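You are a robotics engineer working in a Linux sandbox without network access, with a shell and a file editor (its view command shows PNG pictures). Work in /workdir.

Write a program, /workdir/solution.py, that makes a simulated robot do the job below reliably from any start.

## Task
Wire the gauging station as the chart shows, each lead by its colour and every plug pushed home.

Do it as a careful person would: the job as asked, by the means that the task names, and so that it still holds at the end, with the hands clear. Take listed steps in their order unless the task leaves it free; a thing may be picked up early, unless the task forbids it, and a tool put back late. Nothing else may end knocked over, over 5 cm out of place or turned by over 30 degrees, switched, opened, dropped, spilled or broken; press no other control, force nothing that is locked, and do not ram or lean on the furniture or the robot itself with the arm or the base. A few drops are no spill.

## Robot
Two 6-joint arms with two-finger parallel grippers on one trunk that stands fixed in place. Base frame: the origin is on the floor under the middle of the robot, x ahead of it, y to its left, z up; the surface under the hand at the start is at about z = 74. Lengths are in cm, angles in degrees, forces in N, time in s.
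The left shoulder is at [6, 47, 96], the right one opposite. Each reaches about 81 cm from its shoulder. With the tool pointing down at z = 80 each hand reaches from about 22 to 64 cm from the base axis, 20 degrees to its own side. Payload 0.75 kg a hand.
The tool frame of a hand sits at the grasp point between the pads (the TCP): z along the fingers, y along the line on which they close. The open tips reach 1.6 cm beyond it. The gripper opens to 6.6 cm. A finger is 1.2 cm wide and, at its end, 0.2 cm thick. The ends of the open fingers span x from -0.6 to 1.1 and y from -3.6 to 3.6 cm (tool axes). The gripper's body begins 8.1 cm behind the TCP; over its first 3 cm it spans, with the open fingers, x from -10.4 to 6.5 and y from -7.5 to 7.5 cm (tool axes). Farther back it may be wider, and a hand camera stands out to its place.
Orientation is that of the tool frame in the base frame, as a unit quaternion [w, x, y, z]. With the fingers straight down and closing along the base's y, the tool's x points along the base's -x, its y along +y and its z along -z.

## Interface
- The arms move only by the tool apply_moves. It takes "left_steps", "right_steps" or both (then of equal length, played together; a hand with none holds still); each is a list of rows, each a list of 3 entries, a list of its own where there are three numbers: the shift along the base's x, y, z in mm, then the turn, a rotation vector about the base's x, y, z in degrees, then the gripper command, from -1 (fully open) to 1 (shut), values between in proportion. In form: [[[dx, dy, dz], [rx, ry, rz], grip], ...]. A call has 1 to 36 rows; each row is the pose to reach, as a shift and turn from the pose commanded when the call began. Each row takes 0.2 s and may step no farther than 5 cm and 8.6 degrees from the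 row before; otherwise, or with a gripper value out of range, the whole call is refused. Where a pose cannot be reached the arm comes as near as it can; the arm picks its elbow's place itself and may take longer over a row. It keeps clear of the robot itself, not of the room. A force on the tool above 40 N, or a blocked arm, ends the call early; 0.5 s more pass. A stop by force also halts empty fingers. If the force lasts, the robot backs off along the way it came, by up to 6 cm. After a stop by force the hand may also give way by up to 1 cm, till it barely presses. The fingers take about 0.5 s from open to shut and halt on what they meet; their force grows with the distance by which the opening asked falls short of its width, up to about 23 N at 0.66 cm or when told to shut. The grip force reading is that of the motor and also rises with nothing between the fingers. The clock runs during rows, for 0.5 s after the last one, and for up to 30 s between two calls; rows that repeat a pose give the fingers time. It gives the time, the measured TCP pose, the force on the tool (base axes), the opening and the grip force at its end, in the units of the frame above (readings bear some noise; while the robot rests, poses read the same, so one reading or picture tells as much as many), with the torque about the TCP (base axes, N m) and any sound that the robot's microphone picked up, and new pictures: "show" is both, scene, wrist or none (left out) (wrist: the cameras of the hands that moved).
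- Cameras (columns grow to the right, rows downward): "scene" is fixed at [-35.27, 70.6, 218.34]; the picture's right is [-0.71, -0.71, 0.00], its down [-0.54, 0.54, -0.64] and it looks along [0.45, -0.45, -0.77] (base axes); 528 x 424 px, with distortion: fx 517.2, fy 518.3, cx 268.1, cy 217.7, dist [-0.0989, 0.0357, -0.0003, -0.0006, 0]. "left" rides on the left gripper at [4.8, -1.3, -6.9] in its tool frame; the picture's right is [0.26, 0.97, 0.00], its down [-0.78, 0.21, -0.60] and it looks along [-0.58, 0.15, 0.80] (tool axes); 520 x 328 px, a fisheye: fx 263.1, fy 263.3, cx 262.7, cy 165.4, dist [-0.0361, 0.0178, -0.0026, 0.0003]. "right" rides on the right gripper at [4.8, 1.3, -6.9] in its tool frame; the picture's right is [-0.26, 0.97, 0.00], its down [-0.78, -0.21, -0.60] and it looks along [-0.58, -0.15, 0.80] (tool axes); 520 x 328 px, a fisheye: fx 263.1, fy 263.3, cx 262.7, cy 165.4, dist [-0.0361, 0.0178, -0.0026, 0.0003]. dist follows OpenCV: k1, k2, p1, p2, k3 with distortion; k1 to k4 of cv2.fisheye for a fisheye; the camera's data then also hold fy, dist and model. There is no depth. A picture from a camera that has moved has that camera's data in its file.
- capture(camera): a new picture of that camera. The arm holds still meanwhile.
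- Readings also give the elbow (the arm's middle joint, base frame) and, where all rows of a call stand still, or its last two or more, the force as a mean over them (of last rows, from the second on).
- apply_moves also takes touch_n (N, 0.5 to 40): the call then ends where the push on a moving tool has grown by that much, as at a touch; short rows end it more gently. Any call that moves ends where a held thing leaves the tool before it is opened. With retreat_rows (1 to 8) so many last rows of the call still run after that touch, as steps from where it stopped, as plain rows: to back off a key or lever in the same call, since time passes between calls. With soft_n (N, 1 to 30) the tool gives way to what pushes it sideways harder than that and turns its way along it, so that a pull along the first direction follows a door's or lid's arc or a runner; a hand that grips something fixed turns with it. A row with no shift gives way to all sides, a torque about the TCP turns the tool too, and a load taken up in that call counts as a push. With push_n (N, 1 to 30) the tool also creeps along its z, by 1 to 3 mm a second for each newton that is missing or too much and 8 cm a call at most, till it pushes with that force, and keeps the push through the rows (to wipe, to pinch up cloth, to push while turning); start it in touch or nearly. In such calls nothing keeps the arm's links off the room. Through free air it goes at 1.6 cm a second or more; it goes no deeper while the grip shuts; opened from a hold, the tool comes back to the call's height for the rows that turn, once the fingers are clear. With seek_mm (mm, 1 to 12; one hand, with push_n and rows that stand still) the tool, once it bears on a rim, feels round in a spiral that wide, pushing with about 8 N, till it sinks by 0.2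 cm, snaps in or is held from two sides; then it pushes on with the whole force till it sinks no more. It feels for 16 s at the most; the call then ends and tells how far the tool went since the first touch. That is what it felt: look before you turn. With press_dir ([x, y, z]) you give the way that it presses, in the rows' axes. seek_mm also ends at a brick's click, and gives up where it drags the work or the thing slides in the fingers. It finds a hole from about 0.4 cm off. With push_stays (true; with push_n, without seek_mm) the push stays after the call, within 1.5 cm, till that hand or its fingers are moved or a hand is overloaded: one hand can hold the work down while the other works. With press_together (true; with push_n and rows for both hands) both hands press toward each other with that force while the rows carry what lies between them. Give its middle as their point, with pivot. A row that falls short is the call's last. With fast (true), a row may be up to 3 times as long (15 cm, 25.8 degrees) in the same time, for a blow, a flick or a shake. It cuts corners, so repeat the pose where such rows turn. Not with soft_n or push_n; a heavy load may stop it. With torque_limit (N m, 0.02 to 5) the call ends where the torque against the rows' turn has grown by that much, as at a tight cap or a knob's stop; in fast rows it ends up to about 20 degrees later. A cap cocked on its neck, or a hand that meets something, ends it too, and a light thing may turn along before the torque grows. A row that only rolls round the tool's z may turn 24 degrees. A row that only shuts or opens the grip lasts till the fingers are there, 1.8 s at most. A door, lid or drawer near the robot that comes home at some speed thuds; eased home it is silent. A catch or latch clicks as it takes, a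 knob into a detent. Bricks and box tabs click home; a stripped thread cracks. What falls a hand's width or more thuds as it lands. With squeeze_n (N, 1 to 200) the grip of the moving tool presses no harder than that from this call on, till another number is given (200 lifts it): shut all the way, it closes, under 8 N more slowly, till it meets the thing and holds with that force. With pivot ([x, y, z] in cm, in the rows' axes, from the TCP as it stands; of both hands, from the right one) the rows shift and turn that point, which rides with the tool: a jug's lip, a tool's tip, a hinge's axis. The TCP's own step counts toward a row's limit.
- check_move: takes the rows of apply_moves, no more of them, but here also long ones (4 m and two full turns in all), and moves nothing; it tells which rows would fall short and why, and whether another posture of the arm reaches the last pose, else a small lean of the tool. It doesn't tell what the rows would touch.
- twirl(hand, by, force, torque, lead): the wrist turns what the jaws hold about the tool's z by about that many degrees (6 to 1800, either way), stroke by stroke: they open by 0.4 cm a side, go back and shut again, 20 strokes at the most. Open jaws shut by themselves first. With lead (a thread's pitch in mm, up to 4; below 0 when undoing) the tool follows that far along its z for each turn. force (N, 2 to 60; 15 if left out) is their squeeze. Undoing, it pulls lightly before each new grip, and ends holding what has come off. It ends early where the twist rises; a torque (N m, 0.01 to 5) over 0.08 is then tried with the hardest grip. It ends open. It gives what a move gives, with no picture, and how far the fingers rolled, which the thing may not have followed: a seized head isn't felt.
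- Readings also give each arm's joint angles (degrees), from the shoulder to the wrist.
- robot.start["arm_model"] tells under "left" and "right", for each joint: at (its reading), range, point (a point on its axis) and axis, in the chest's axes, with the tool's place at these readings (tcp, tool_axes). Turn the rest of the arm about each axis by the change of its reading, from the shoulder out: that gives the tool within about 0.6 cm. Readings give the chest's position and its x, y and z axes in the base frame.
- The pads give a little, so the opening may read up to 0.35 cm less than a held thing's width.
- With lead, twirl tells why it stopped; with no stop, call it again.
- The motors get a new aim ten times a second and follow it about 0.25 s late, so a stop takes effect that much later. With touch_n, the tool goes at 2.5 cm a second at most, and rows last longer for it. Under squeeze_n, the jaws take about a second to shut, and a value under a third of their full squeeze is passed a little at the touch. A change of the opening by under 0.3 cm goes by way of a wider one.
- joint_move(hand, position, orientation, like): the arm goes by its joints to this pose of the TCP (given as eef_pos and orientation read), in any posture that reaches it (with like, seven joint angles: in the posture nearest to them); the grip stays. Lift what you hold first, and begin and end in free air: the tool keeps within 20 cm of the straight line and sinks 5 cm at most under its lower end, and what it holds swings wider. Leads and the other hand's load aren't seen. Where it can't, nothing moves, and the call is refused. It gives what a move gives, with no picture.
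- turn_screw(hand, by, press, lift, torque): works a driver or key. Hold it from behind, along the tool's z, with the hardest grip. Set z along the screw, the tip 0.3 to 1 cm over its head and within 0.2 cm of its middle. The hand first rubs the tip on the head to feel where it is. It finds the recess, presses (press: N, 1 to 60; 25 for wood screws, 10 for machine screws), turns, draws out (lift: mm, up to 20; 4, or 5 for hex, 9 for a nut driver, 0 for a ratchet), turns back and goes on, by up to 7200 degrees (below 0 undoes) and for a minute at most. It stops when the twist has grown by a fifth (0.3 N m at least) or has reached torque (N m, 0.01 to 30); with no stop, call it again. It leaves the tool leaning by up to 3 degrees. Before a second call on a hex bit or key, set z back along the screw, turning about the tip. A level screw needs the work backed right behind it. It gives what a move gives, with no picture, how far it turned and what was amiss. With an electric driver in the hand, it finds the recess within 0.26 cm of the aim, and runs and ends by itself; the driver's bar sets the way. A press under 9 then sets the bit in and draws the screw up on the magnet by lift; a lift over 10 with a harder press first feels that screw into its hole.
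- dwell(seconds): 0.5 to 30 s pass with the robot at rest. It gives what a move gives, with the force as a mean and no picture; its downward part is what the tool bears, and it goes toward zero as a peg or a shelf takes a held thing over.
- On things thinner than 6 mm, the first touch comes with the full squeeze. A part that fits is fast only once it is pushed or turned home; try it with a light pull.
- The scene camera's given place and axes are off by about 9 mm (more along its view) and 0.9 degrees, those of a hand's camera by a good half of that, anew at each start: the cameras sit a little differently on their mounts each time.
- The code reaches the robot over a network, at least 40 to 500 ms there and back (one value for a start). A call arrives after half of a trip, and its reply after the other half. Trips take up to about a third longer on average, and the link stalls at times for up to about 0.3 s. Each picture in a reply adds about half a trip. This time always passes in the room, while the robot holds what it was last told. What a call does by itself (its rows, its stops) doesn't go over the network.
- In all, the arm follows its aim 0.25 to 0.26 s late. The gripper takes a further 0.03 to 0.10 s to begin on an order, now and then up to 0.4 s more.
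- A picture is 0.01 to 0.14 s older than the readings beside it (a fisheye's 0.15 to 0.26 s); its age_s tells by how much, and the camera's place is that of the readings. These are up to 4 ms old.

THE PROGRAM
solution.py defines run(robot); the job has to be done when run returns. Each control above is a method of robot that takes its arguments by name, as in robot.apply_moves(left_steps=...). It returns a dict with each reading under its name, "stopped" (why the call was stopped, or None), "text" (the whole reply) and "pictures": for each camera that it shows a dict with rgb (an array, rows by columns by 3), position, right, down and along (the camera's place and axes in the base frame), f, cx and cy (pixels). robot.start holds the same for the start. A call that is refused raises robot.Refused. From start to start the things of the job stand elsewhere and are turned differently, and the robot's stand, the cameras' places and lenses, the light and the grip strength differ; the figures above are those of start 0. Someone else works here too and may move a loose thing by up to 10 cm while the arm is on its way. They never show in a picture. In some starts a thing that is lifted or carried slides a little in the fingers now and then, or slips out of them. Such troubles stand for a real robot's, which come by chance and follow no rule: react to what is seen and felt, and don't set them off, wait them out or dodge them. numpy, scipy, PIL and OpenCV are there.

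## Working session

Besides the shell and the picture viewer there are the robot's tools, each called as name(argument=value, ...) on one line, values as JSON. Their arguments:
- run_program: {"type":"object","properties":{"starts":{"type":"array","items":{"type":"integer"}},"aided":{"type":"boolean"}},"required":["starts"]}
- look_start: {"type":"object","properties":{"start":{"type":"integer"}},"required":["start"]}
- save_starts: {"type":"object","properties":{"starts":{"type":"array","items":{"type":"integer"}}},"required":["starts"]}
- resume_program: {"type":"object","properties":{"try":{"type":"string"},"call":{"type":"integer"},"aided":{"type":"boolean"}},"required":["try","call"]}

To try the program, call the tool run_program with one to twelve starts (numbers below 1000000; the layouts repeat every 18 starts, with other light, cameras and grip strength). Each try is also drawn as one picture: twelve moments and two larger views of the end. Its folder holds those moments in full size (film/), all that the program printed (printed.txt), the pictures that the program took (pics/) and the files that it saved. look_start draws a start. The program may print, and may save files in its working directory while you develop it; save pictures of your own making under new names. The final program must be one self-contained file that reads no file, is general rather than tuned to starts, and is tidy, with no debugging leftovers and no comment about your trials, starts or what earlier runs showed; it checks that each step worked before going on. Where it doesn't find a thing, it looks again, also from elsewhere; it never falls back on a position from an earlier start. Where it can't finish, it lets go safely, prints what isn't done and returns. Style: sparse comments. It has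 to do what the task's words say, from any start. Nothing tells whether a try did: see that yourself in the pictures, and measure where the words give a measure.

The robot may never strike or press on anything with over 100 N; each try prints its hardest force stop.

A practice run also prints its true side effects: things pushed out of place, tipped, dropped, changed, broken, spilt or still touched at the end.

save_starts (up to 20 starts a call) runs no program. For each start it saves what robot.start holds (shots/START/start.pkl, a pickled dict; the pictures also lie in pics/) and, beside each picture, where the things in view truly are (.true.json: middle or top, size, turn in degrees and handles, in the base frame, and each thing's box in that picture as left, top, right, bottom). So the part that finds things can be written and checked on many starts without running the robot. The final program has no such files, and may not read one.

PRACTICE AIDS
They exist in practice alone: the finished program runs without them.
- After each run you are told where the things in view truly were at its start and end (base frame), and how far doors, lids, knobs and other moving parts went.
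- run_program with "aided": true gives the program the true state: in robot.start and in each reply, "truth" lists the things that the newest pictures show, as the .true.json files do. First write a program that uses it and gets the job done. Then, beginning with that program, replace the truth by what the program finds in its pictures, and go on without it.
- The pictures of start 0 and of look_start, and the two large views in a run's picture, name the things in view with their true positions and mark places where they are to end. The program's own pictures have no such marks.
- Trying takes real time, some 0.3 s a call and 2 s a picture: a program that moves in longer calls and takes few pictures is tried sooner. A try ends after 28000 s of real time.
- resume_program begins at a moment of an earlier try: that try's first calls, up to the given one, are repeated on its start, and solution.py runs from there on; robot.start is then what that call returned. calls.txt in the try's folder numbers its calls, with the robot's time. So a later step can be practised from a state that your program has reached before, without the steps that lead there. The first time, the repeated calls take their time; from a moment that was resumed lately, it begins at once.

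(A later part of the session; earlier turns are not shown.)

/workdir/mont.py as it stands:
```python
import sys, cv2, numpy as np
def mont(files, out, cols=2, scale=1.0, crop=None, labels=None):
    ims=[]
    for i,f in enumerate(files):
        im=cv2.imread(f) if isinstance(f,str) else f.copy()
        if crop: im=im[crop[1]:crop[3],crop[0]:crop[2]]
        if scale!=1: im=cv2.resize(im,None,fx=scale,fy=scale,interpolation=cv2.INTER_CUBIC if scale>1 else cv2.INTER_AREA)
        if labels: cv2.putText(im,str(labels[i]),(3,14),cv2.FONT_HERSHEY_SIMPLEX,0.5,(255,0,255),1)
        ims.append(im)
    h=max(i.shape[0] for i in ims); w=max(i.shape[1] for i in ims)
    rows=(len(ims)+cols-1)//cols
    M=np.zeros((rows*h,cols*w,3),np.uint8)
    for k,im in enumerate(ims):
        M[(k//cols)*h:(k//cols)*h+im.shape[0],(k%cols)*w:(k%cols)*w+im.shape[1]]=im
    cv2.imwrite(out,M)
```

```bash
cd /workdir && cat src/j_plan.py src/k_hand.py src/l_job.py
```

```text
# Choosing a grip

PAD = np.array([0.3, 0.0, 1.2])
HOME = -1.0
CARRY_HEIGHT, TRAVEL_HEIGHT = BENCH + 7.3, BENCH + 16.5
LEAST_ROOM = 0.45


@functools.lru_cache(None)
def hand_points(width):
    """Points over the gripper and the wrist, in the tool's frame."""
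    blade = np.concatenate([np.linspace(BLADE[a], BLADE[b], 7) for a, b in ((1, 6), (0, 7), (0, 3), (5, 6), (6, 7))])
    rail = grid(np.linspace(-3, 3, 5), np.linspace(-7.6, 7.6, 13), (-7.2, -8.7, -10.2))
    bracket = grid(np.linspace(-11.2, -4, 6), np.linspace(-2.6, 2.6, 4), (-9.3, -13.5))
    camera = grid((4.5, 6.8), np.linspace(-3.4, 3.4, 5), (-6.3, -8.5, -11))
    wrist = np.concatenate([circle(z, 4.5, 12)[:, ::-1] for z in (-12, -15, -18, -21, -24)])
    return np.concatenate([*both_fingers(np.r_[blade, KNUCKLE, FINGER_BASE], width), rail, bracket, camera, wrist])


def room_at(station, pos, frame, width):
    points = pos + hand_points(width) @ frame.T
    return station.clearance(points[station.distance(points) < 7]).min(initial=2.5)


def pose_cost(arm, station, poses, width):
    """How awkward these tool poses are; infinite where one is out of reach or too near a box."""
    strain = max(arm.strain(*pose) for pose in poses)
    room = min(room_at(station, *pose, width) for pose in poses) if strain < 1 else 0
    return 2 * strain ** 2 + 2 * max(1.3 - room, 0) ** 2 if room > LEAST_ROOM else np.inf


class Grip:
    """A way to take a plug: the tool is turned from it by skew, leans back by pitch and sideways by roll."""

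    def __init__(self, hand, pitch, roll, skew=0):
        self.hand, self.pitch, self.roll, self.skew = hand, pitch, roll, skew
        self.askew = abs((skew + 90) % 180 - 90)
        self.opening, self.tip_height, self.shift = 2.7 + self.askew / 40, 0.35, -0.15

    def pose(self, plug, raised=0.0):
        yaw = heading(plug.axis) + self.skew
        frame = tool_frame(yaw, self.pitch, self.roll)
        up = -tool_frame(yaw, 0, self.roll)[:, 2]
        lowest = ((grid((-0.2, 0.78), (-0.9, 0.9), (1.6,)) - PAD) @ frame[2]).min()
        rise = (self.tip_height - BODY_HALF[2] - lowest) / up[2]
        return plug.pos + self.shift * plug.axis + (rise + raised) * up - frame @ PAD, frame

    def hover(self, plug):
        pos, frame = self.pose(plug, 2.0)
        return pos - 2.6 * frame[:, 2], frame

    def held(self, plug):
        """The plug as it should lie in the shut fingers, in the tool's frame."""
        pos, frame = self.pose(plug)
        lying = tool_frame(180 * (self.skew > 90), self.pitch).T
        return Plug(plug.colour, (plug.pos - pos) @ frame * [1, 0, 1], lying)

    def cost(self, arm, station, plug):
        poses = [self.pose(plug), self.pose(plug, 2.0), self.hover(plug)]
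        return 0.6 * (self.roll / 20) ** 2 + (self.askew / 25) ** 2 + pose_cost(arm, station, poses, self.opening)


def holding(held, pos, frame):
    """The tool's pose that puts a held plug at this pose."""
    tool = frame @ held.frame.T
    return pos - tool @ held.pos, tool


def facing(held, socket_pose, roll, gap, aside=(0, 0)):
    """The tool's pose that leaves this gap between a held plug's pin and a socket."""
    pos, frame = socket_pose
    return holding(held, pos + frame @ np.r_[-PIN_TIP - gap, aside], frame @ turn(np.radians(roll) * X))


def best_insertion(arm, station, held, socket):
    """The cost and the roll about the pin of the easiest way into a socket."""
    def cost(roll):
        poses = [facing(held, station.socket(socket), roll, gap) for gap in (HOME, 4)]
        overdriven = arm.strain(*facing(held, station.socket(socket), roll, HOME - 0.8))
        return 0.5 * (roll / 20) ** 2 + pose_cost(arm, station, poses, 2.4) if overdriven < 1 else np.inf

    return min((cost(roll), roll) for roll in range(-24, 25, 6))


def short_turn(arm, first, second):
    """Whether the wrist can go from one pose to another by the smaller turn."""
    poses = [(first[0] + s * (second[0] - first[0]), turn(s * turn_of(second[1] @ first[1].T)) @ first[1])
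             for s in np.linspace(0, 1, 5)]
    return np.abs(np.diff([joints_for(arm.hand, *pose)[5] for pose in poses])).max() < np.pi


def cheapest(options):
    cost, choice = min(options, key=lambda option: option[0], default=(np.inf, None))
    return (cost, choice) if np.isfinite(cost) else (np.inf, None)


def direct_grip(arms, station, plug, socket):
    """The cost and the grip of the easiest way to bring a plug straight into a socket."""
    options = []
    for (hand, arm), pitch in itertools.product(arms.items(), range(16, 41, 4)):
        grips = [Grip(hand, pitch, roll) for roll in range(-28, 29, 7)]
        cost, grip = cheapest((grip.cost(arm, station, plug), grip) for grip in grips)
        if grip:
            held = grip.held(plug)
            more, roll = best_insertion(arm, station, held, socket)
            if short_turn(arm, grip.pose(plug), facing(held, station.socket(socket), roll, 4)):
                options.append((cost + more + 0.5 * ((pitch - 24) / 12) ** 2, grip))
    return cheapest(options)


def any_grip(arms, station, plug):
    """The easiest grip that lifts a plug at all."""
    grips = [Grip(hand, pitch, roll, skew + behind) for hand in arms for pitch in (12, 24, 36)
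             for roll in range(-28, 29, 14) for skew in range(-40, 41, 20) for behind in (0, 180)]
    return cheapest((grip.cost(arms[grip.hand], station, plug), grip) for grip in grips)[1]


def resting_pose(arms, station, arm, held, socket):
    """The tool's pose that lays a held plug down where it is easy to take again."""
    plug, goal = held.carried(*arm.pose), station.socket(socket)[0]
    spots = []
    for distance, aside, swing in grid((9, 13, 17, 21), (0, 4, 8), (0, -30, 30, -60, 60, -90, 90)):
        y = plug.pos[1] + np.copysign(aside, goal[1] - plug.pos[1])
        spot = Plug(plug.colour, station.in_front(distance, y, LYING + 0.15, 0, 0)[0],
                    about_z(np.radians(heading(plug.axis) + swing)))
        pose = holding(held, spot.pos, spot.frame)
        effort = (swing / 50) ** 2 + (np.linalg.norm((spot.pos - plug.pos)[:2]) / 8) ** 2 + 3 * (spot.pos[0] < 31)
        spots.append((effort + pose_cost(arm, station, [pose], 2.7) + 5 * (not short_turn(arm, arm.pose, pose)), spot, pose))
    options = []
    for effort, spot, pose in sorted(spots, key=lambda entry: entry[0]):
        if effort > cheapest(options)[0]:
            break
        options.append((effort + min(direct_grip(arms, station, spot, socket)[0], 8), pose))
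    return cheapest(options)[1]
# Handling one plug

HELD_WIDTH = (1.2, 1.62)
LOOK_GAP = 3.8


class Seat:
    """How a held plug goes into a socket, as one arm has measured it."""

    def __init__(self, hand, held, target, roll):
        self.hand, self.held, self.target, self.roll = hand, held, target, roll
        self.way = target[1][:, 0]

    def pose(self, gap, aside=(0, 0)):
        return facing(self.held, self.target, self.roll, gap, aside)

    def gap(self, plug):
        return (self.target[0] - plug.pos) @ self.way - PIN_TIP


class Hand:
    def __init__(self, name, body, station):
        self.name, self.body, self.station, self.arm = name, body, station, body.arms[name]
        self.held = None

    def move(self, poses, stride=2.0):
        return self.body.move({self.name: poses}, stride)

    def overhead(self, pos, frame):
        return np.append(pos[:2], max(pos[2], TRAVEL_HEIGHT)), frame

    def travel(self, pose, opening):
        """Takes the empty hand over the boxes to a pose, and the other one out of its way."""
        other = HANDS[self.name == 'left']
        parked = np.array([30, 50 * SIDE[other], 100]), tool_frame(-30 * SIDE[other], 10)
        self.arm.open_to(opening)
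        stops = [self.overhead(*self.arm.pose), self.overhead(*pose), pose]
        return self.body.move({self.name: stops, other: [self.overhead(*self.body.arms[other].pose), parked]})

    def let_go(self):
        """Opens the fingers and draws them out and up."""
        if self.arm.grip > 0.4:
            self.body.set_opening(self.name, max(self.arm.width + 1.0, 2.5))
        self.held = None
        pos, frame = self.arm.pose
        back = pos - 2.6 * frame[:, 2], frame
        self.move([back, self.overhead(*back)])

    def holds(self):
        return self.held is not None and self.arm.width > 1.0

    def take(self, plug, grip):
        """Lowers the fingers round a plug and shuts them; higher up if they catch a cord too."""
        if not (self.move([grip.pose(plug, 1.6)], 1.2) and self.move([grip.pose(plug)], 0.6)):
            return False
        if self.arm.pose[0][2] - grip.pose(plug)[0][2] > 0.6:
            return False
        self.body.set_opening(self.name, 0)
        if HELD_WIDTH[1] < self.arm.width < 2.5:
            self.body.set_opening(self.name, self.arm.width + 0.5)
            grip.tip_height += 0.35
            self.move([grip.pose(plug, 0.8), grip.pose(plug)], 0.6)
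            self.body.set_opening(self.name, 0)
        if HELD_WIDTH[0] < self.arm.width < HELD_WIDTH[1]:
            self.held = grip.held(plug)
        return self.holds()

    def raised(self, pose):
        """A pose that keeps the held plug over the other leads and away from the boxes."""
        plug = self.held.carried(*pose)
        back = max(8 - self.station.distance(plug.pos), 0) * self.station.box(AMPLIFIER)[1][:, 0]
        return pose[0] - back + (CARRY_HEIGHT - plug.pos[2]) * Z, pose[1]

    def carry(self, pose):
        pos, frame = self.arm.pose
        return self.move([(pos + 1.5 * Z, frame), self.raised((pos, frame)), self.raised(pose), pose]) and self.holds()

    def lay_down(self, socket):
        pose = resting_pose(self.body.arms, self.station, self.arm, self.held, socket)
        if pose and self.carry((pose[0] + 1.2 * Z, pose[1])):
            self.move([pose], 0.6)

    def look_pose(self, seat):
        """From here the camera sees the socket between the fingers."""
        return seat.pose(LOOK_GAP, (0.75 * self.arm.mount[0][1], 0))

    def planned_seat(self, socket):
        cost, roll = best_insertion(self.arm, self.station, self.held, socket)
        return Seat(self.name, self.held, self.station.socket(socket), roll) if np.isfinite(cost) else None

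    def measure_held(self, view):
        view = view.placed(*self.arm.mount)
        view.free = view.round * (1 - finger_mask(view, self.arm.width, (np.sign(self.arm.mount[0][1]),)))
        plug = refit_plug(view, self.held, np.arange(-1.2, 1.3, 0.15), np.arange(-0.6, 0.5, 0.15),
                          (0.4, 0.03, 0.25, 0.02, 0.15, 0.04))
        if plug.score > 0.5:
            self.held = plug
        return plug.score > 0.5

    def line_up(self, socket):
        """Measures the held plug and the socket's ring in one picture."""
        for last in (False, False, True):
            view = self.body.look(self.name)
            seat = self.measure_held(view) and self.planned_seat(socket)
            if not seat:
                return None
            found, score = spot_socket(view, *seat.target, 0.7)
            if score > 0.55:
                seat.target = found, seat.target[1]
            if last or score > 0.55 and near(self.arm.pose, self.look_pose(seat), 2.0, 8):
                return seat
            if not (self.move([self.look_pose(seat)], 1.0) and self.holds()):
                return None

    def push_home(self, seat, **options):
        """Pushes the plug in; True if it snapped and lies deep."""
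        heard = len(self.body.sounds)
        self.body.press(self.name, seat.way, 14, **options)
        if seat.gap(self.held.carried(*self.arm.pose)) < HOME + 0.6:
            self.body.press(self.name, seat.way, 14 if 'snap' in self.body.sounds[heard:] else 20)
        latch = [sound for sound in self.body.sounds[heard:] if sound in ('snap', 'pop')]
        return latch[-1:] == ['snap'] and seat.gap(self.held.carried(*self.arm.pose)) < HOME + 0.45

    def insert(self, socket):
        """Brings the held plug into a socket; gives its seat, or None."""
        seat = self.planned_seat(socket)
        if not (seat and self.carry(self.look_pose(seat))):
            return None
        for _ in range(3):
            seat = self.line_up(socket)
            if not seat:
                return None
            if all(self.move([seat.pose(gap)], 0.6) for gap in (1.9, 0.9, 0.3)) and self.push_home(seat, seek_mm=4):
                return seat
            pos, frame = self.arm.pose
            self.move([(pos - 2.5 * seat.way, frame), self.look_pose(seat)], 0.8)
            if not self.holds():
                return None
        return None

    def stand_out(self, seat):
        """How far a plug stands out of its socket; None if it is not there."""
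        pos, frame = seat.pose(HOME)
        self.travel((pos - 5 * frame[:, 2], frame), 3.2)
        plug = refit_plug(self.body.look(self.name), seat.held.carried(pos, frame), np.arange(-1.5, 0.4, 0.15),
                          (-0.2, 0, 0.2), (0.6, 0.15, 0.04, 0.1, 0.05, 0.05))
        return seat.gap(plug) - HOME if plug.score > 0.55 else None

    def push_again(self, seat, out):
        """Takes a plug where it sits and pushes it; True if it snapped."""
        pos, frame = seat.pose(HOME + out)
        snapped = False
        if self.travel((pos - 2.5 * frame[:, 2], frame), 2.7) and self.move([(pos, frame)], 0.8):
            self.body.set_opening(self.name, 0)
            self.held = seat.held
            snapped = self.holds() and self.push_home(seat)
        self.let_go()
        return snapped
# The job. A stand is the hands' distance from the boxes, spread, height, outward yaw and pitch.

STANDS = ((28, 18, 100, -30, 20), (20, 32, 100, -90, 0), (21, 21, 108, 0, 3),
          (12, 12, 95, 0, 0), (12, 30, 95, 20, 0), (22, 10, 95, 60, 0), (22, 28, 95, -60, 0))
MOST_STEPS, MOST_TRIES = 40, 7


class Job:
    def __init__(self, body, station, wiring):
        self.body, self.station, self.seated = body, station, station.seated
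        self.hands = {name: Hand(name, body, station) for name in HANDS}
        self.wiring = {colour: sorted(pair, key=lambda s: -station.socket(s)[0][1]) for colour, pair in wiring.items()}
        self.tries = dict.fromkeys(SOCKETS, 0)
        self.phantoms = []

    def open_sockets(self, colour):
        return [socket for socket in self.wiring[colour] if socket not in self.seated]

    def loose_plugs(self, view, colours):
        taken = [view.project(seat.held.carried(*seat.pose(HOME)).pos) for seat in self.seated.values()]
        return [plug for plug in find_plugs(view, colours, self.station.on_bench)
                if all(np.linalg.norm(view.project(plug.pos) - pixel) > 12 for pixel in taken)]

    def overview(self, stand):
        distance, spread, z, yaw, pitch = stand
        middle = self.station.box(AMPLIFIER)[0][1] + 2
        poses = [self.station.in_front(distance, middle + SIDE[hand] * spread, z, SIDE[hand] * yaw, pitch) for hand in HANDS]
        views = look_from(self.body, *[(np.append(max(pos[0], 22), pos[1:]), frame) for pos, frame in poses])
        colours = [colour for colour in COLOURS if self.open_sockets(colour)]
        plugs = [plug for view in views for plug in self.loose_plugs(view, colours)]
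        for plug in plugs:
            plug.merit -= 0.4 * sum(np.linalg.norm(plug.pos - pos) < 2 for pos in self.phantoms)
        return plugs

    def ends(self, plugs, colour, least):
        """The loose ends of a lead, each with its socket: left end to left socket."""
        sockets, ends = self.open_sockets(colour), []
        for plug in sorted(plugs, key=lambda p: -p.merit):
            if plug.colour == colour and plug.merit > least and all(np.linalg.norm(plug.pos - p.pos) > 2 for p in ends):
                ends.append(plug)
        ends = sorted(ends[:len(sockets)], key=lambda p: -p.pos[1])
        if len(ends) == 1:
            sockets.sort(key=lambda s: abs(self.station.socket(s)[0][1] - ends[0].pos[1]))
        pairs = list(zip(ends, sockets))
        # The end that pulls the lead along, rather than pushing it, goes first.
        return sorted(pairs, key=lambda pair: (self.tries[pair[1]], -max(
            np.linalg.norm(self.station.socket(pair[1])[0] - p.pos) * (p is not pair[0]) for p in ends)))

    def grip_for(self, pairs):
        for direct in (True, False):
            for plug, socket in pairs:
                grip = (direct_grip(self.body.arms, self.station, plug, socket)[1] if direct
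                        else any_grip(self.body.arms, self.station, plug))
                if grip and self.tries[socket] < MOST_TRIES:
                    return plug, socket, grip, direct
        return None

    def next_step(self):
        """Looks the bench over. A half-done lead comes first, then the one nearest the boxes."""
        plugs = []
        for count, stand in enumerate(STANDS):
            plugs += self.overview(stand)
            leads = {colour: self.ends(plugs, colour, 1.9 if count < 2 else 1.6) for colour in COLOURS}
            whole = [c for c, pairs in leads.items() if pairs and len(pairs) == len(self.open_sockets(c))]
            halves = [c for c in COLOURS if len(self.open_sockets(c)) == 1]
            if count == 0 and not set(halves or [c for c in COLOURS if self.open_sockets(c)]) <= set(whole):
                continue
            for colour in sorted(whole if count < 2 else filter(leads.get, leads), key=lambda c: (
                    min(self.tries[socket] for _, socket in leads[c]) // 3, len(self.open_sockets(c)),
                    min(self.station.distance(plug.pos) for plug, _ in leads[c]))):
                step = self.grip_for(leads[colour])
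                if step:
                    return step
        raise Unfinished('no loose plug is left that can be taken')

    def closer_look(self, hand, plug):
        view = self.body.look(hand.name)
        seen = [p for p in self.loose_plugs(view, [plug.colour])
                if np.linalg.norm(p.pos - plug.pos) < (12 if p.merit > 2.1 else 2.5)]
        if not seen:
            self.phantoms.append(plug.pos)
            return None
        plug = min(seen, key=lambda p: np.linalg.norm(p.pos - plug.pos))
        sight = plug.pos - view.pos
        plug.pos = plug.pos + sight / sight[2] * 0.5 * max(LYING - plug.pos[2], -0.15)
        return plug

    def step(self, plug, socket, grip, direct):
        """Takes one plug to its socket or, if no grip allows that, to a better place on the bench."""
        hand = self.hands[grip.hand]
        if self.tries[socket]:
            grip.shift += (0.4, 0, -0.4)[self.tries[socket] % 3]
            grip.opening -= 0.3
        self.tries[socket] += 1
        for _ in range(3):
            plug = hand.travel(grip.hover(plug), grip.opening) and self.closer_look(hand, plug)
            if not plug:
                break
            if not np.isfinite(grip.cost(hand.arm, self.station, plug)):
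                step = self.grip_for([(plug, socket)])
                if not step:
                    break
                grip, direct = step[2:]
                hand = self.hands[grip.hand]
            if near(hand.arm.pose, grip.hover(plug), 2.0, 15):
                seat = hand.take(plug, grip) and direct and hand.insert(socket)
                if seat:
                    self.seated[socket] = seat
                elif hand.holds():
                    hand.lay_down(socket)
                break
        hand.let_go()

    def inspect(self):
        """Looks at every seated plug, and pushes home those that stand out."""
        for socket, seat in sorted(self.seated.items(), key=lambda item: -item[1].target[0][1]):
            hand = self.hands[seat.hand]
            out = hand.stand_out(seat)
            if out is None or out > 0.35 and not hand.push_again(seat, out):
                del self.seated[socket]

    def finish(self):
        for _ in range(MOST_STEPS):
            if len(self.seated) == len(SOCKETS):
                self.inspect()
                if len(self.seated) == len(SOCKETS):
                    return
            self.step(*self.next_step())
        raise Unfinished('too many tries')

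    def clear_hands(self):
        for hand in self.hands.values():
            if hand.holds():
                hand.lay_down(next(s for s in self.wiring[hand.held.colour] if s not in self.seated))
            hand.let_go()
        self.body.move({name: [self.station.in_front(22, 25 * SIDE[name] - 5, 102, 0, 5)] for name in HANDS})
```

```bash
cd /workdir && cat dev/hook2.py dev/exp11.py dev/ev.py dev/lib.py dev/show2.py dev/c10.py
```

```text
import pickle, time, traceback
np.set_printoptions(precision=2, suppress=True, linewidth=200)
LOG = []; EV = []
class Spy:
    def __init__(s, robot): s.r, s.start, s.Refused = robot, robot.start, robot.Refused; s.n = 0; s.last = robot.start; Spy.me = s
    def __getattr__(s, name):
        def call(**kw):
            r = getattr(s.r, name)(**kw); s.n += 1
            LOG.append((name, kw, r)); s.last = r
            if r.get('stopped') and 'it sank' not in r['stopped']: note('STOP', r['stopped'][:110])
            for h in re.findall(r'^heard: (.*)', r['text'], re.MULTILINE): note('heard', h)
            return r
        return call
def note(*a): EV.append(f'{Spy.me.n:3d} ' + ' '.join(f'{x:.2f}' if isinstance(x, (float, np.floating)) else str(x) for x in a))
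def wrap(cls, name, after=None, before=None):
    f = getattr(cls, name)
    def g(self, *a, **k):
        if before: before(self, *a, **k)
        r = f(self, *a, **k)
        if after: after(self, r, *a, **k)
        return r
    setattr(cls, name, g)
def true_near(colour, est):
    T = [t for t in Spy.me.last.get('truth', []) if t['name'] == colour + ' plug']
    t = min(T, key=lambda t: np.linalg.norm(t['centre'] - est), default=None)
    return t and (t['centre'], t['tilt'])
def rel(hand, seat):
    p = hand.held.carried(*hand.arm.pose); return (p.pos + PIN_TIP * p.axis - seat.target[0]) @ seat.target[1]
def instrument():
    wrap(Job, 'step', before=lambda j, p, s, g, d: note('STEP', p.colour, s[1], p.pos, round(heading(p.axis)), f'm{p.merit:.1f}', g.hand, g.pitch, g.roll, g.skew, 'direct' if d else 'DETOUR', 'try', j.tries[s]))
    wrap(Job, 'overview', lambda j, r, st: note(' overview', STANDS.index(st), ' '.join(f'{p.colour[0]}{p.merit:.1f}' for p in r)))
    wrap(Job, 'closer_look', lambda j, r, h, p: note(' hover', *((r.pos - p.pos, round(heading(r.axis) - heading(p.axis)), r.score, r.merit) if r else ('NOT SEEN',))))
    wrap(Hand, 'take', lambda h, r, p, g: note(' take', 'ok' if r else 'FAILED', h.arm.pose[0] - g.pose(p)[0], 'w', h.arm.width, 'tip', g.tip_height))
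    def mh(h, v): h.was = h.held
    wrap(Hand, 'measure_held', lambda h, r, v: note(' held', 'ok' if r else 'FAILED', (h.held.pos - h.was.pos) @ h.was.frame, np.degrees(turn_of(h.was.frame.T @ h.held.frame)).round(), h.held.score), mh)
    wrap(Hand, 'line_up', lambda h, r, s: note(' ring', *((r.target[0] - h.station.socket(s)[0], 'roll', r.roll) if r else ('NO SEAT',))))
    wrap(Hand, 'push_home', lambda h, r, s, **k: note(' pushed', 'ok' if r else 'FAILED', rel(h, s), true_near(h.held.colour, s.target[0])), lambda h, s, **k: note(' front', rel(h, s), true_near(h.held.colour, s.target[0])))
    wrap(Hand, 'lay_down', lambda h, r, s: note(' LAID', h.arm.pose[0]))
    wrap(Hand, 'stand_out', lambda h, r, s: note(' out', s.held.colour, r, true_near(s.held.colour, s.target[0])))
    wrap(Hand, 'push_again', lambda h, r, s, o: note(' AGAIN', r))
def run(robot):
    robot = Spy(robot); instrument()
    try:
        body = Body(robot)
        first = [body.arms[h].view(robot.start['pictures'][h]) for h in HANDS]
        station, views = find_station(body)
        front = list(views); views += first
        calibrate(body, station, views)
        wiring = read_wiring(body, station, front[:4])
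        pickle.dump((station.boxes, {h: (a.offsets, a.mount) for h, a in body.arms.items()}), open('cal.pkl', 'wb'))
        job = Job(body, station, wiring)
        try: job.finish()
        except Unfinished as e: note('UNFINISHED', e); print(e)
        job.clear_hands()
    except Exception: print(traceback.format_exc()[-500:]); note(traceback.format_exc())
    open('events.txt', 'w').write('\n'.join(EV) + '\n')
    pickle.dump((robot.start, LOG), open('log.pkl', 'wb'))
import pickle
np.set_printoptions(precision=2, suppress=True, linewidth=200)
def run(robot):
    S, L = pickle.load(open('/workdir/runs/013_start15/log.pkl', 'rb')); boxes, cal = pickle.load(open('/workdir/runs/013_start15/cal.pkl', 'rb'))
    class R:
        start = S
        def apply_moves(s, **k): s.last = robot.apply_moves(**k); return s.last
    rb = R(); body = Body(rb)
    h = 'left'; arm = body.arms[h]; arm.offsets, arm.mount = cal[h]; arm.read(robot.start); arm.grip = 1.0
    F = Station(boxes).box(AMPLIFIER)[1]; way = F[:, 0]
    p0, f0 = arm.pose
    tipl = (np.array([51.3, 3.7, 78]) - F @ [0.38, 0.08, 0.14] - p0) @ f0
    arm.lag = STICTION * np.sign(joints_for(h, p0 + 0.3 * F[:, 0], f0) - arm.offsets - arm.joints)
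    def pose(gap, y, z): return p0 + F @ [0.38 - gap, y + 0.08, z + 0.14], f0
    def tip(): p, f = arm.pose; return (p + f @ tipl - [51.3, 3.7, 78]) @ F
    def state(tag):
        t = min((t for t in rb.last['truth'] if t['name'] == 'blue plug'), key=lambda t: t['centre'][1])
        print(tag, tip(), t['centre'], t['tilt'], body.latched, rb.last['left_wrist_force'], (rb.last['stopped'] or '')[25:70], np.degrees(arm.lag).round(1))
    aim = -0.15 * (arm.slide(way) @ F)[1:]; print(aim)
    for rep in range(2):
        body.move({h: [pose(3.8, -1, 0)]}, 0.8); state('back')
        for g in (2.2, 1.2, 0.6, 0.25): body.move({h: [pose(g, *aim)]}, 0.6); state(g)
        body.push(h, [pose(0.1, *aim), pose(-0.45, *aim)], 1.5 * way); state('enter')
        n = body.latched
        for f in (3, 6, 9, 12, 15, 18) if rep == 0 else (14,):
            ok = body.push(h, [(arm.pose[0] + (1.0 - tip()[0]) * way, f0)], f * way); state(f'F{f}')
            if not ok: break
        if rep == 0:
            for f in (3, 6, 9, 12, 15, 18):
                body.push(h, [], -f * way); state(f'pull{f}')
                if body.latched == n: break
    body.set_opening(h, 2.5); state('open')
"""compact digest of events: one line per step"""
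import sys,re,glob
for d in sys.argv[1:]:
    L=open(d+'/events.txt').read().split('\n'); out=[]; cur=None
    for l in L:
        m=re.match(r'\s*(\d+) +(\w+) ?(.*)',l)
        if not m: continue
        n,k,r=m.groups()
        if k=='STEP':
            if cur: out.append(cur)
            p=r.split(); mm=re.match(r'(\w+) (\w+) \[(.*?)\] (-?\d+) m(\S+) (\w+) (\S+) (\S+) (\S+) (\w+) try (\d+)',r); c,s,pos,h,me,hand,pi,ro,sk,di,t=mm.groups(); x,y,z=map(float,pos.split())
            cur=f'{n} {c[0]}{s[:3]} ({x:.0f},{y:.0f},{h}) {hand[0]}{pi}/{ro}'+(f'/{sk} DETOUR' if di!='direct' else '')
        elif cur is None: cur=''
        elif k=='take':
            w=re.search(r'w (\S+) tip (\S+)',r).groups()
            if w!=('1.40','0.35') or 'FAILED' in r: cur+=f' take{"FAIL" if "FAILED" in r else ""} w{w[0]}'+('^' if float(w[1])>0.5 else '')
        elif k=='hover':
            if 'NOT' in r: cur+=' NOTSEEN'
        elif k=='held':
            if 'FAILED' in r: cur+=' HELDFAIL'
            else:
                v=[float(x) for x in re.sub(r'[\[\]]',' ',r).split()[1:]]
                cur+=f' h({v[0]:.1f},{v[2]:.1f},{v[4]:.0f})' if abs(v[0])>.5 or abs(v[2])>.4 or abs(v[4])>6 else ' h'
        elif k=='ring':
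            if 'NO' in r: cur+=' NOSEAT'
        elif k=='front':
            v=[float(x) for x in re.search(r'\[(.*?)\]',r).group(1).split()]
            if max(abs(v[1]),abs(v[2]))>0.17: cur+=f' f({v[1]:.2f},{v[2]:.2f})'
        elif k=='pushed':
            v=[float(x) for x in re.search(r'\[(.*?)\]',r).group(1).split()]; t=re.search(r'\(\[([\d.]+),.*\], (\d+)',r)
            cur+=f' {"ok" if "ok" in r else "MISS"}{v[0]:.1f}'+(f'[{t.group(1)},{t.group(2)}]' if t and (not t.group(1).endswith('.1') or abs(int(t.group(2))-90)>1) else '')
        elif k=='heard': cur+=' '+('s' if r=='snap' else r.upper())
        elif k=='STOP': cur+=' !' if 'force on the tool' in r else ' STOP:'+r[25:70]
        elif k=='overview':
            if r[0]!='0': cur+=' o'+r[0]
        elif k=='out':
            p=r.split(); t=re.search(r'\(\[([\d.]+),.*\], (\d+)',r)
            if not cur.startswith('OUT'): out.append(cur); cur='OUT'
            cur+=f' {p[0][0]}{p[1]}'+(f'[{t.group(1)},{t.group(2)}]' if t and (not t.group(1).endswith('.1') or abs(int(t.group(2))-90)>1) else '')
        else: cur+=f' {k}'+('' if k=='LAID' else ' '+r[:70])
    out.append(cur or ''); print('==',d); print('\n'.join(o for o in out if o))
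import sys, glob, pickle, json, time
sys.path.insert(0,'/workdir'); sys.path.insert(0,'/workdir/dev')
from mont import mont
for f in sorted(glob.glob('/workdir/src/*.py')): exec(compile(open(f).read(), f, 'exec'))
from cam0 import plugs_truth
import kin0
np.set_printoptions(precision=2,suppress=True,linewidth=200)
def draw_plug(im, view, p, s=1, col=(255,0,255)):
    m,px,n,b=plug_outline(view,p.pos,p.frame)
    for q in px: im[int(np.clip((q[1]+.5)*s,0,im.shape[0]-1)),int(np.clip((q[0]+.5)*s,0,im.shape[1]-1))]=col
def big(view,s=1):
    return cv2.resize(view.rgb[...,::-1].astype(np.uint8),None,fx=s,fy=s,interpolation=cv2.INTER_CUBIC)
def all_truth(st):
    T={}
    for c in ['scene','left','right']:
        for t in json.load(open(f'/workdir/shots/{st}/pics/000_{c}.true.json'))['things']: T[(t['name'],tuple(t['centre']))]=t
    return plugs_truth(list(T.values()))
def crop(im,c,s,w=40,h=30):
    x,y=int(c[0]*s),int(c[1]*s); P=cv2.copyMakeBorder(im,h*s,h*s,w*s,w*s,cv2.BORDER_CONSTANT)
    x=np.clip(x,0,im.shape[1]); y=np.clip(y,0,im.shape[0])
    return P[y:y+2*h*s,x:x+2*w*s].copy()
def load_run(d):
    """arms (calibrated), station, list of views with .truth"""
    S,L=pickle.load(open(d+'/log.pkl','rb')); boxes,cal=pickle.load(open(d+'/cal.pkl','rb'))
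    arms={h:Arm(h,S) for h in HANDS}
    for h,a in arms.items(): a.offsets,a.mount=cal[h]; a.mount_fits=[0]*9
    V=[]
    for k,(n,kw,r) in enumerate(L):
        if n=='capture':
            h=kw['camera']; v=arms[h].view(r['pictures'][h]); v.truth=r.get('truth'); v.call=k+1; v.width=arms[h].width; v.tool=arms[h].pose; V.append(v)
        elif 'left_eef_pos' in r:
            for a in arms.values(): a.read(r)
    return arms,Station(boxes),V
import sys,os,pickle,cv2
sys.path.insert(0,'/workdir')
from mont import mont
ims=[];lab=[];cache={}
for a in sys.argv[1:]:
    d,cs=a.split(':')
    if d not in cache: cache={d:pickle.load(open('/workdir/runs/'+d+'/log.pkl','rb'))}
    S,L=cache[d]
    for c in map(int,cs.split(',')):
        while L[c-1][0]!='capture': c+=1
        ims.append(list(L[c-1][2]['pictures'].values())[0]['rgb'][::-1,::-1,::-1].copy()); lab.append(d[4:].replace('start','s')+':'+str(c))
mont(ims,'/workdir/v/a.png',int(os.environ.get('C',3)),float(os.environ.get('S',1)),labels=lab)
from lib import *
R=[]
for d in sys.argv[1:]:
    arms,st,V=load_run(d); col=None
    for l in open(d+'/events.txt'):
        if 'STEP' in l: col=l.split()[2]
        if ' hover' in l and 'NOT' not in l:
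            v=next(v for v in V if v.call==int(l.split()[0]))
            P=find_plugs(v,[col],st.on_bench)
            if not P: continue
            p=min(P,key=lambda p:np.linalg.norm(p.pos-v.tool[0])); c=crossing(v,p)
            R.append((crossing.score,c,d[14:]+':'+str(v.call),crop(big(v,1),v.project(p.pos),1,90,70)[::-1,::-1]))
R.sort(key=lambda r:-r[0]); print(len(R),[round(r[0],2) for r in R[:30]])
mont([r[3] for r in R[:16]],'v/a.png',8,1.05,labels=['%.2f '%r[0]+('%.1f %.1f'%r[1] if r[1] else '') for r in R[:16]]); print([r[2] for r in R[:16]])
```

View /workdir/start0/pics/000_scene.png

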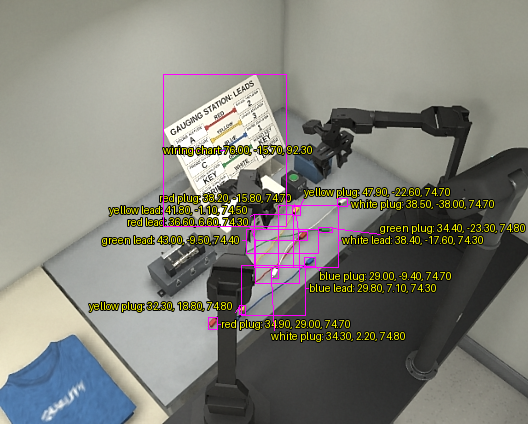

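```bash
cd /workdir && ls runs/ && ls runs/013_start17 runs/013_start17/film && python3 dev/ev.py runs/013_start17 runs/013_start0 runs/013_start13 runs/013_start5 && cat runs/013_start17/calls.txt | tail -3
```

```text
002_start7
003_start0
004_start0
005_start0
006_start0
007_start0
007_start14
007_start4
007_start8
008_start0
009_start4
010_start12
011_start1
011_start10
011_start11
011_start13
011_start15
011_start16
011_start2
011_start3
011_start5
011_start6
011_start7
011_start9
012_start1
013_start0
013_start10
013_start13
013_start15
013_start17
013_start3
013_start5
013_start7
014_start15
015_start15
016_start15
017_start15
018_start15
runs/013_start17:
cal.pkl
calls.txt
events.txt
film
film.png
log.pkl
pics
printed.txt
solution.py

runs/013_start17/film:
00_0s.png
01_19s.png
02_54s.png
03_78s.png
04_102s.png
05_140s.png
06_166s.png
07_207s.png
08_244s.png
09_295s.png
10_367s.png
11_418s.png
== runs/013_start17
18 wDAT (38,-40,-97) r20/0 take w1.41 h s ok0.9
36 wPRI (43,-9,70) r20/-21 take w1.41 h s ok0.9
53 yB (40,17,70) l24/0 take w1.39 h s ok1.0
70 y3 (37,-20,-85) r24/0 take w1.41 h(-0.1,-0.3,10) h f(-0.21,0.03) s ok1.1
89 rA (34,30,84) l20/0 take w1.39 h s ok1.1
106 r2 (37,-10,-76) r20/7 take w1.41 h s ! ok1.0
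123 gKEY (33,-24,-83) r24/0 take w1.41 h s ok1.0
140 gKEY (28,-6,102) r24/7 take w1.43 h s ! ok1.0
157 bC (25,17,93) l20/7 take w1.41 h s ok1.0
174 b1 (26,-7,-110) l24/0 take w1.41 h ! s ! ok0.9
OUT r-0.04 y0.15 b0.09 b0.08 r0.01 y0.08 g0.06 w0.16 g0.12 w0.14
== runs/013_start0
18 yB (32,19,128) l20/21 take w1.56^ h s ok1.0
40 y3 (45,-15,-67) r24/14 take w1.44 h f(-0.07,-0.18) s ! ok0.9
57 gKEY (34,-23,-133) r20/-21 take w1.40^ h(0.4,0.5,-4) s ok1.0
79 gKEY (41,-3,74) r20/0 take w1.60 h h POP f(-0.86,-0.33) ! MISS1.2[49.2,68] h(-1.1,0.1,17) NOSEAT LAID
102 gKEY (41,-9,47) r20/-7 h h h ! ! MISS0.9[49.8,94] h(-0.0,0.1,-8) NOSEAT LAID
127 gKEY (40,-8,44) r20/-7 h h h ! ! MISS0.9[49.8,95] h(-0.1,0.1,-10) NOSEAT LAID
152 wDAT (39,-38,-91) r20/0 h s ok1.1 o1
172 wPRI (35,-7,103) r24/0 h s ! ok1.1
189 bC (30,24,85) l20/0 h s ! ok0.9
206 b1 (29,-6,-110) l24/7 h f(-0.08,0.18) ! MISS-0.1[49.1,87] h s ! ok1.0
229 gKEY (38,-7,69) r20/7 take w1.44 LAID
241 rA (34,29,94) l20/0 h NOSEAT LAID
255 r2 (36,-10,-66) r24/7 h h h f(-0.18,0.02) s ! ok0.9
276 rA (42,28,32) l24/0 h s ok1.0
293 gKEY (42,-7,54) r20/7 h h h ! ! MISS0.9[49.8,92] h(-0.0,0.0,-7) NOSEAT LAID
318 gKEY (42,-10,32) r20/-7 h h f(-0.12,-0.27) ! MISS0.1[49.1,87] h h h ! MISS0.3[49.2,79] h h h ! MISS0.1[49.1,87] LAID
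359 gKEY (42,-11,24) r20/-7 LAID o1 o2 o3 o4 o5 o6 UNFINISHED no loose plug is left that can be taken
== runs/013_start13
18 yB (51,27,90) l20/-14 take w1.50 h s ! ok0.9
35 y3 (53,-15,-63) r28/21 take w1.48 h h ! s ! ok1.1
54 gKEY (53,-34,-87) r20/14 take w1.39 h h s ! ok1.2
73 gKEY (44,-2,88) r24/-7 h h POP h ! s ! ok1.1
94 wDAT (46,-33,-88) r20/0 take w1.38 h h s ok1.1
113 wPRI (44,-9,80) r24/0 take w1.39 h s ! ok1.1
130 rA (44,31,87) l20/0 take w1.38 h s ok1.1
147 r2 (42,-9,-85) r20/14 take w1.38 h h ! s ! ok1.0
166 bC (34,12,89) l20/0 take w1.39 h s ! ok1.0[55.0,88]
183 b1 (34,-6,-113) l28/7 h f(0.11,-0.38) ! MISS0.2[54.2,90] h ! s ! ok1.1
OUT r-0.04 yNone[54.0,90] b0.07[55.0,89] b0.07 r0.11 y0.24[55.0,91] g0.09 w0.07 g-0.08 w0.04 o1
229 yB (54,16,14) l28/-14 o1
238 yB (54,16,16) l36/-14 o1
247 yB (54,16,15) l40/-14 o1 o2
259 yB (54,16,22) l24/-14/-20 DETOUR o1
268 yB (54,16,15) l28/-14 o1
277 yB (54,16,14) l40/-14 o1 o2 o3 o4 o5 o6 UNFINISHED no loose plug is left that can be taken
== runs/013_start5
 o1
21 wDAT (43,-35,-71) r20/14 take w1.39 h s ok0.8
39 wPRI (37,-8,64) r20/0 take w1.39 h s ok0.7
56 yB (41,26,89) l20/-7 take w1.39 h s ok0.9
73 y3 (41,-15,-69) r28/14 take w1.39 h ! MISS0.1[44.3,97] h(-0.1,0.1,-10) NOSEAT LAID
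93 y3 (37,-7,-2) r24/0 take w1.39 h s ! ok0.8
110 rA (32,15,101) l20/14 take w1.39 h(-0.1,0.5,-4) NOSEAT LAID
125 r2 (35,-10,-72) r24/7 take w1.39 h s ! ok0.8
142 rA (35,28,51) l24/0 take w1.39 h s ok1.1 o1
162 bC (24,16,85) l20/7 takeFAIL w2.68
171 gKEY (36,-25,-74) r24/0 take w1.39 h s ok0.8
188 gKEY (28,-5,96) r24/7 take w1.41 h s ! ok0.8
205 b1 (22,-17,-93) r24/-14 take w1.41 h ! s ! ok0.9 o1
226 bC (23,23,97) l20/14 take w1.39 h f(0.14,-0.41) s ok0.9[45.1,88]
OUT r0.08 y0.22 b0.20 b0.28 r0.16 y0.30 g0.26 w0.33 g0.23 w0.38 ! MISS0.4[45.0,95] AGAIN False o1 o2 o3 o4 o5 o6 UNFINISHED no loose plug is left that can be taken
209 412.5 s apply_moves
210 414.4 s apply_moves
211 417.6 s apply_moves
```

```bash
cd /workdir && S=1 C=3 python3 dev/show2.py 013_start17:19,24,30,60,100,140
```

```text
(no output)
```

View /workdir/v/a.png

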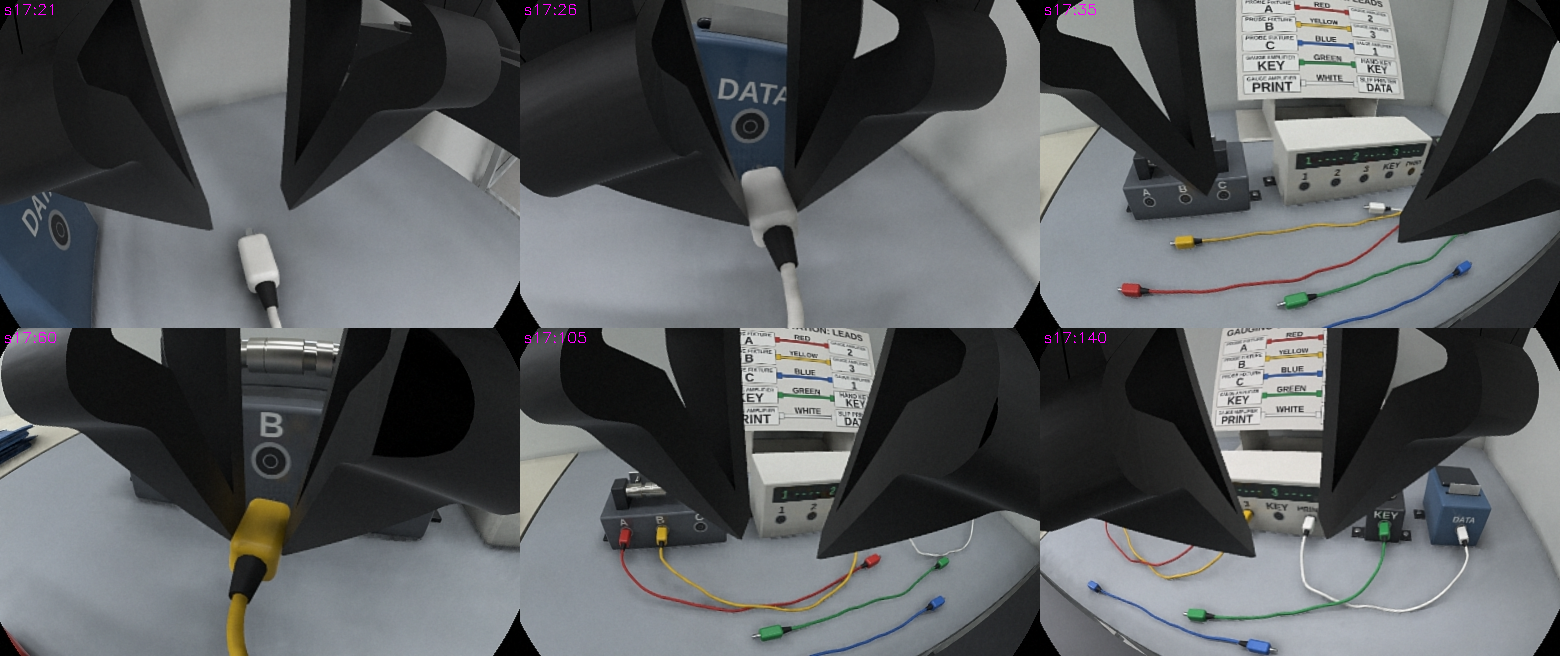

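```bash
cd /workdir && cat dev/c9.py dev/c8.py
```

```text
from lib import *
W={'red':[(FIXTURE,'A'),(AMPLIFIER,'2')],'yellow':[(FIXTURE,'B'),(AMPLIFIER,'3')],'blue':[(FIXTURE,'C'),(AMPLIFIER,'1')],'green':[(AMPLIFIER,'KEY'),(HAND_KEY,'KEY')],'white':[(AMPLIFIER,'PRINT'),(PRINTER,'DATA')]}
for s in range(18):
    f=sorted(glob.glob(f'runs/01[13]_start{s}/cal.pkl')+glob.glob(f'runs/0[01][0789]_start{s}/cal.pkl'))
    if not f: print(s,'-'); continue
    st=Station(pickle.load(open(f[-1],'rb'))[0])
    T={}
    for c in ['scene','left','right']:
        for t in json.load(open(f'/workdir/shots/{s}/pics/000_{c}.true.json'))['things']:
            if t['name'].endswith(' plug'): T[tuple(t['centre'])]=t['name'].split()[0]
    P={c:[np.array(p) for p in T if T[p]==c] for c in COLOURS}
    def loop(c):
        a,b=(st.socket(k)[0] for k in W[c]); t=np.linspace(0,np.pi,40)[:,None]
        return ((a+b)/2+(a-b)/2*np.cos(t)-(3+11*np.sin(t))*X)[:,:2]
    D={(a,b):[np.linalg.norm(loop(a)-p[:2],axis=1).min() for p in P[b]] for a in COLOURS for b in COLOURS}
    def cost(o): return sum(d<3 for i,a in enumerate(o) for b in o[i+1:] for d in D[a,b])
    nf=sorted(COLOURS,key=lambda c:min([st.distance(p) for p in P[c]] or [99]))
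    best=min(itertools.permutations(nf),key=cost)
    print(s,len(T),''.join(c[0] for c in nf),cost(nf),''.join(c[0] for c in best),cost(best),' '.join(c[0]+':'+','.join('(%d %d)'%(st.distance(p),p[1]-st.box(AMPLIFIER)[0][1]) for p in P[c]) for c in nf))
from lib import *
ims=[];lab=[]
for d,c in(('013_start17',157),('013_start5',226),('013_start10',277),('013_start15',216)):
    arms,st,V=load_run('runs/'+d); vs=[v for v in V if v.call<=c and v.tool[0][2]>97]
    vs=[v for v in vs if v.call>=c-7][:2]
    o=st.box(AMPLIFIER)[0]; xs=o[0]+3-np.arange(0,33,.1); ys=38-np.arange(0,90,.1)
    P=np.stack(np.broadcast_arrays(xs[:,None],ys,75.5),-1); im=np.zeros(P.shape); best=np.zeros(P.shape[:2])
    for v in vs:
        w=(v.sample(v.free,P)>.99)/np.linalg.norm(P-v.pos,axis=2); m=w>best; im[m]=v.sample(v.rgb,P)[m]; best=np.maximum(best,w)
    im=im[...,::-1].astype(np.uint8).copy()
    for k in range(5,30,5): im[30+10*k,::6]=(255,0,255)
    for a,b in(('A','2'),('B','3'),('C','1'),('KEY','KEY'),('PRINT','DATA')):
        s=[k for k in SOCKETS if k[1] in(a,b)]; y=[st.socket(k)[0][1] for k in s]; t=np.linspace(0,np.pi,40)
        for yy,dd in zip(np.mean(y)+np.ptp(y)/2*np.cos(t),4+11*np.sin(t)): cv2.circle(im,(int((38-yy)*10),int(30+dd*10)),1,(0,0,0))
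    ims.append(im); lab.append(d)
mont(ims,'v/a.png',2,0.85,labels=lab)
```

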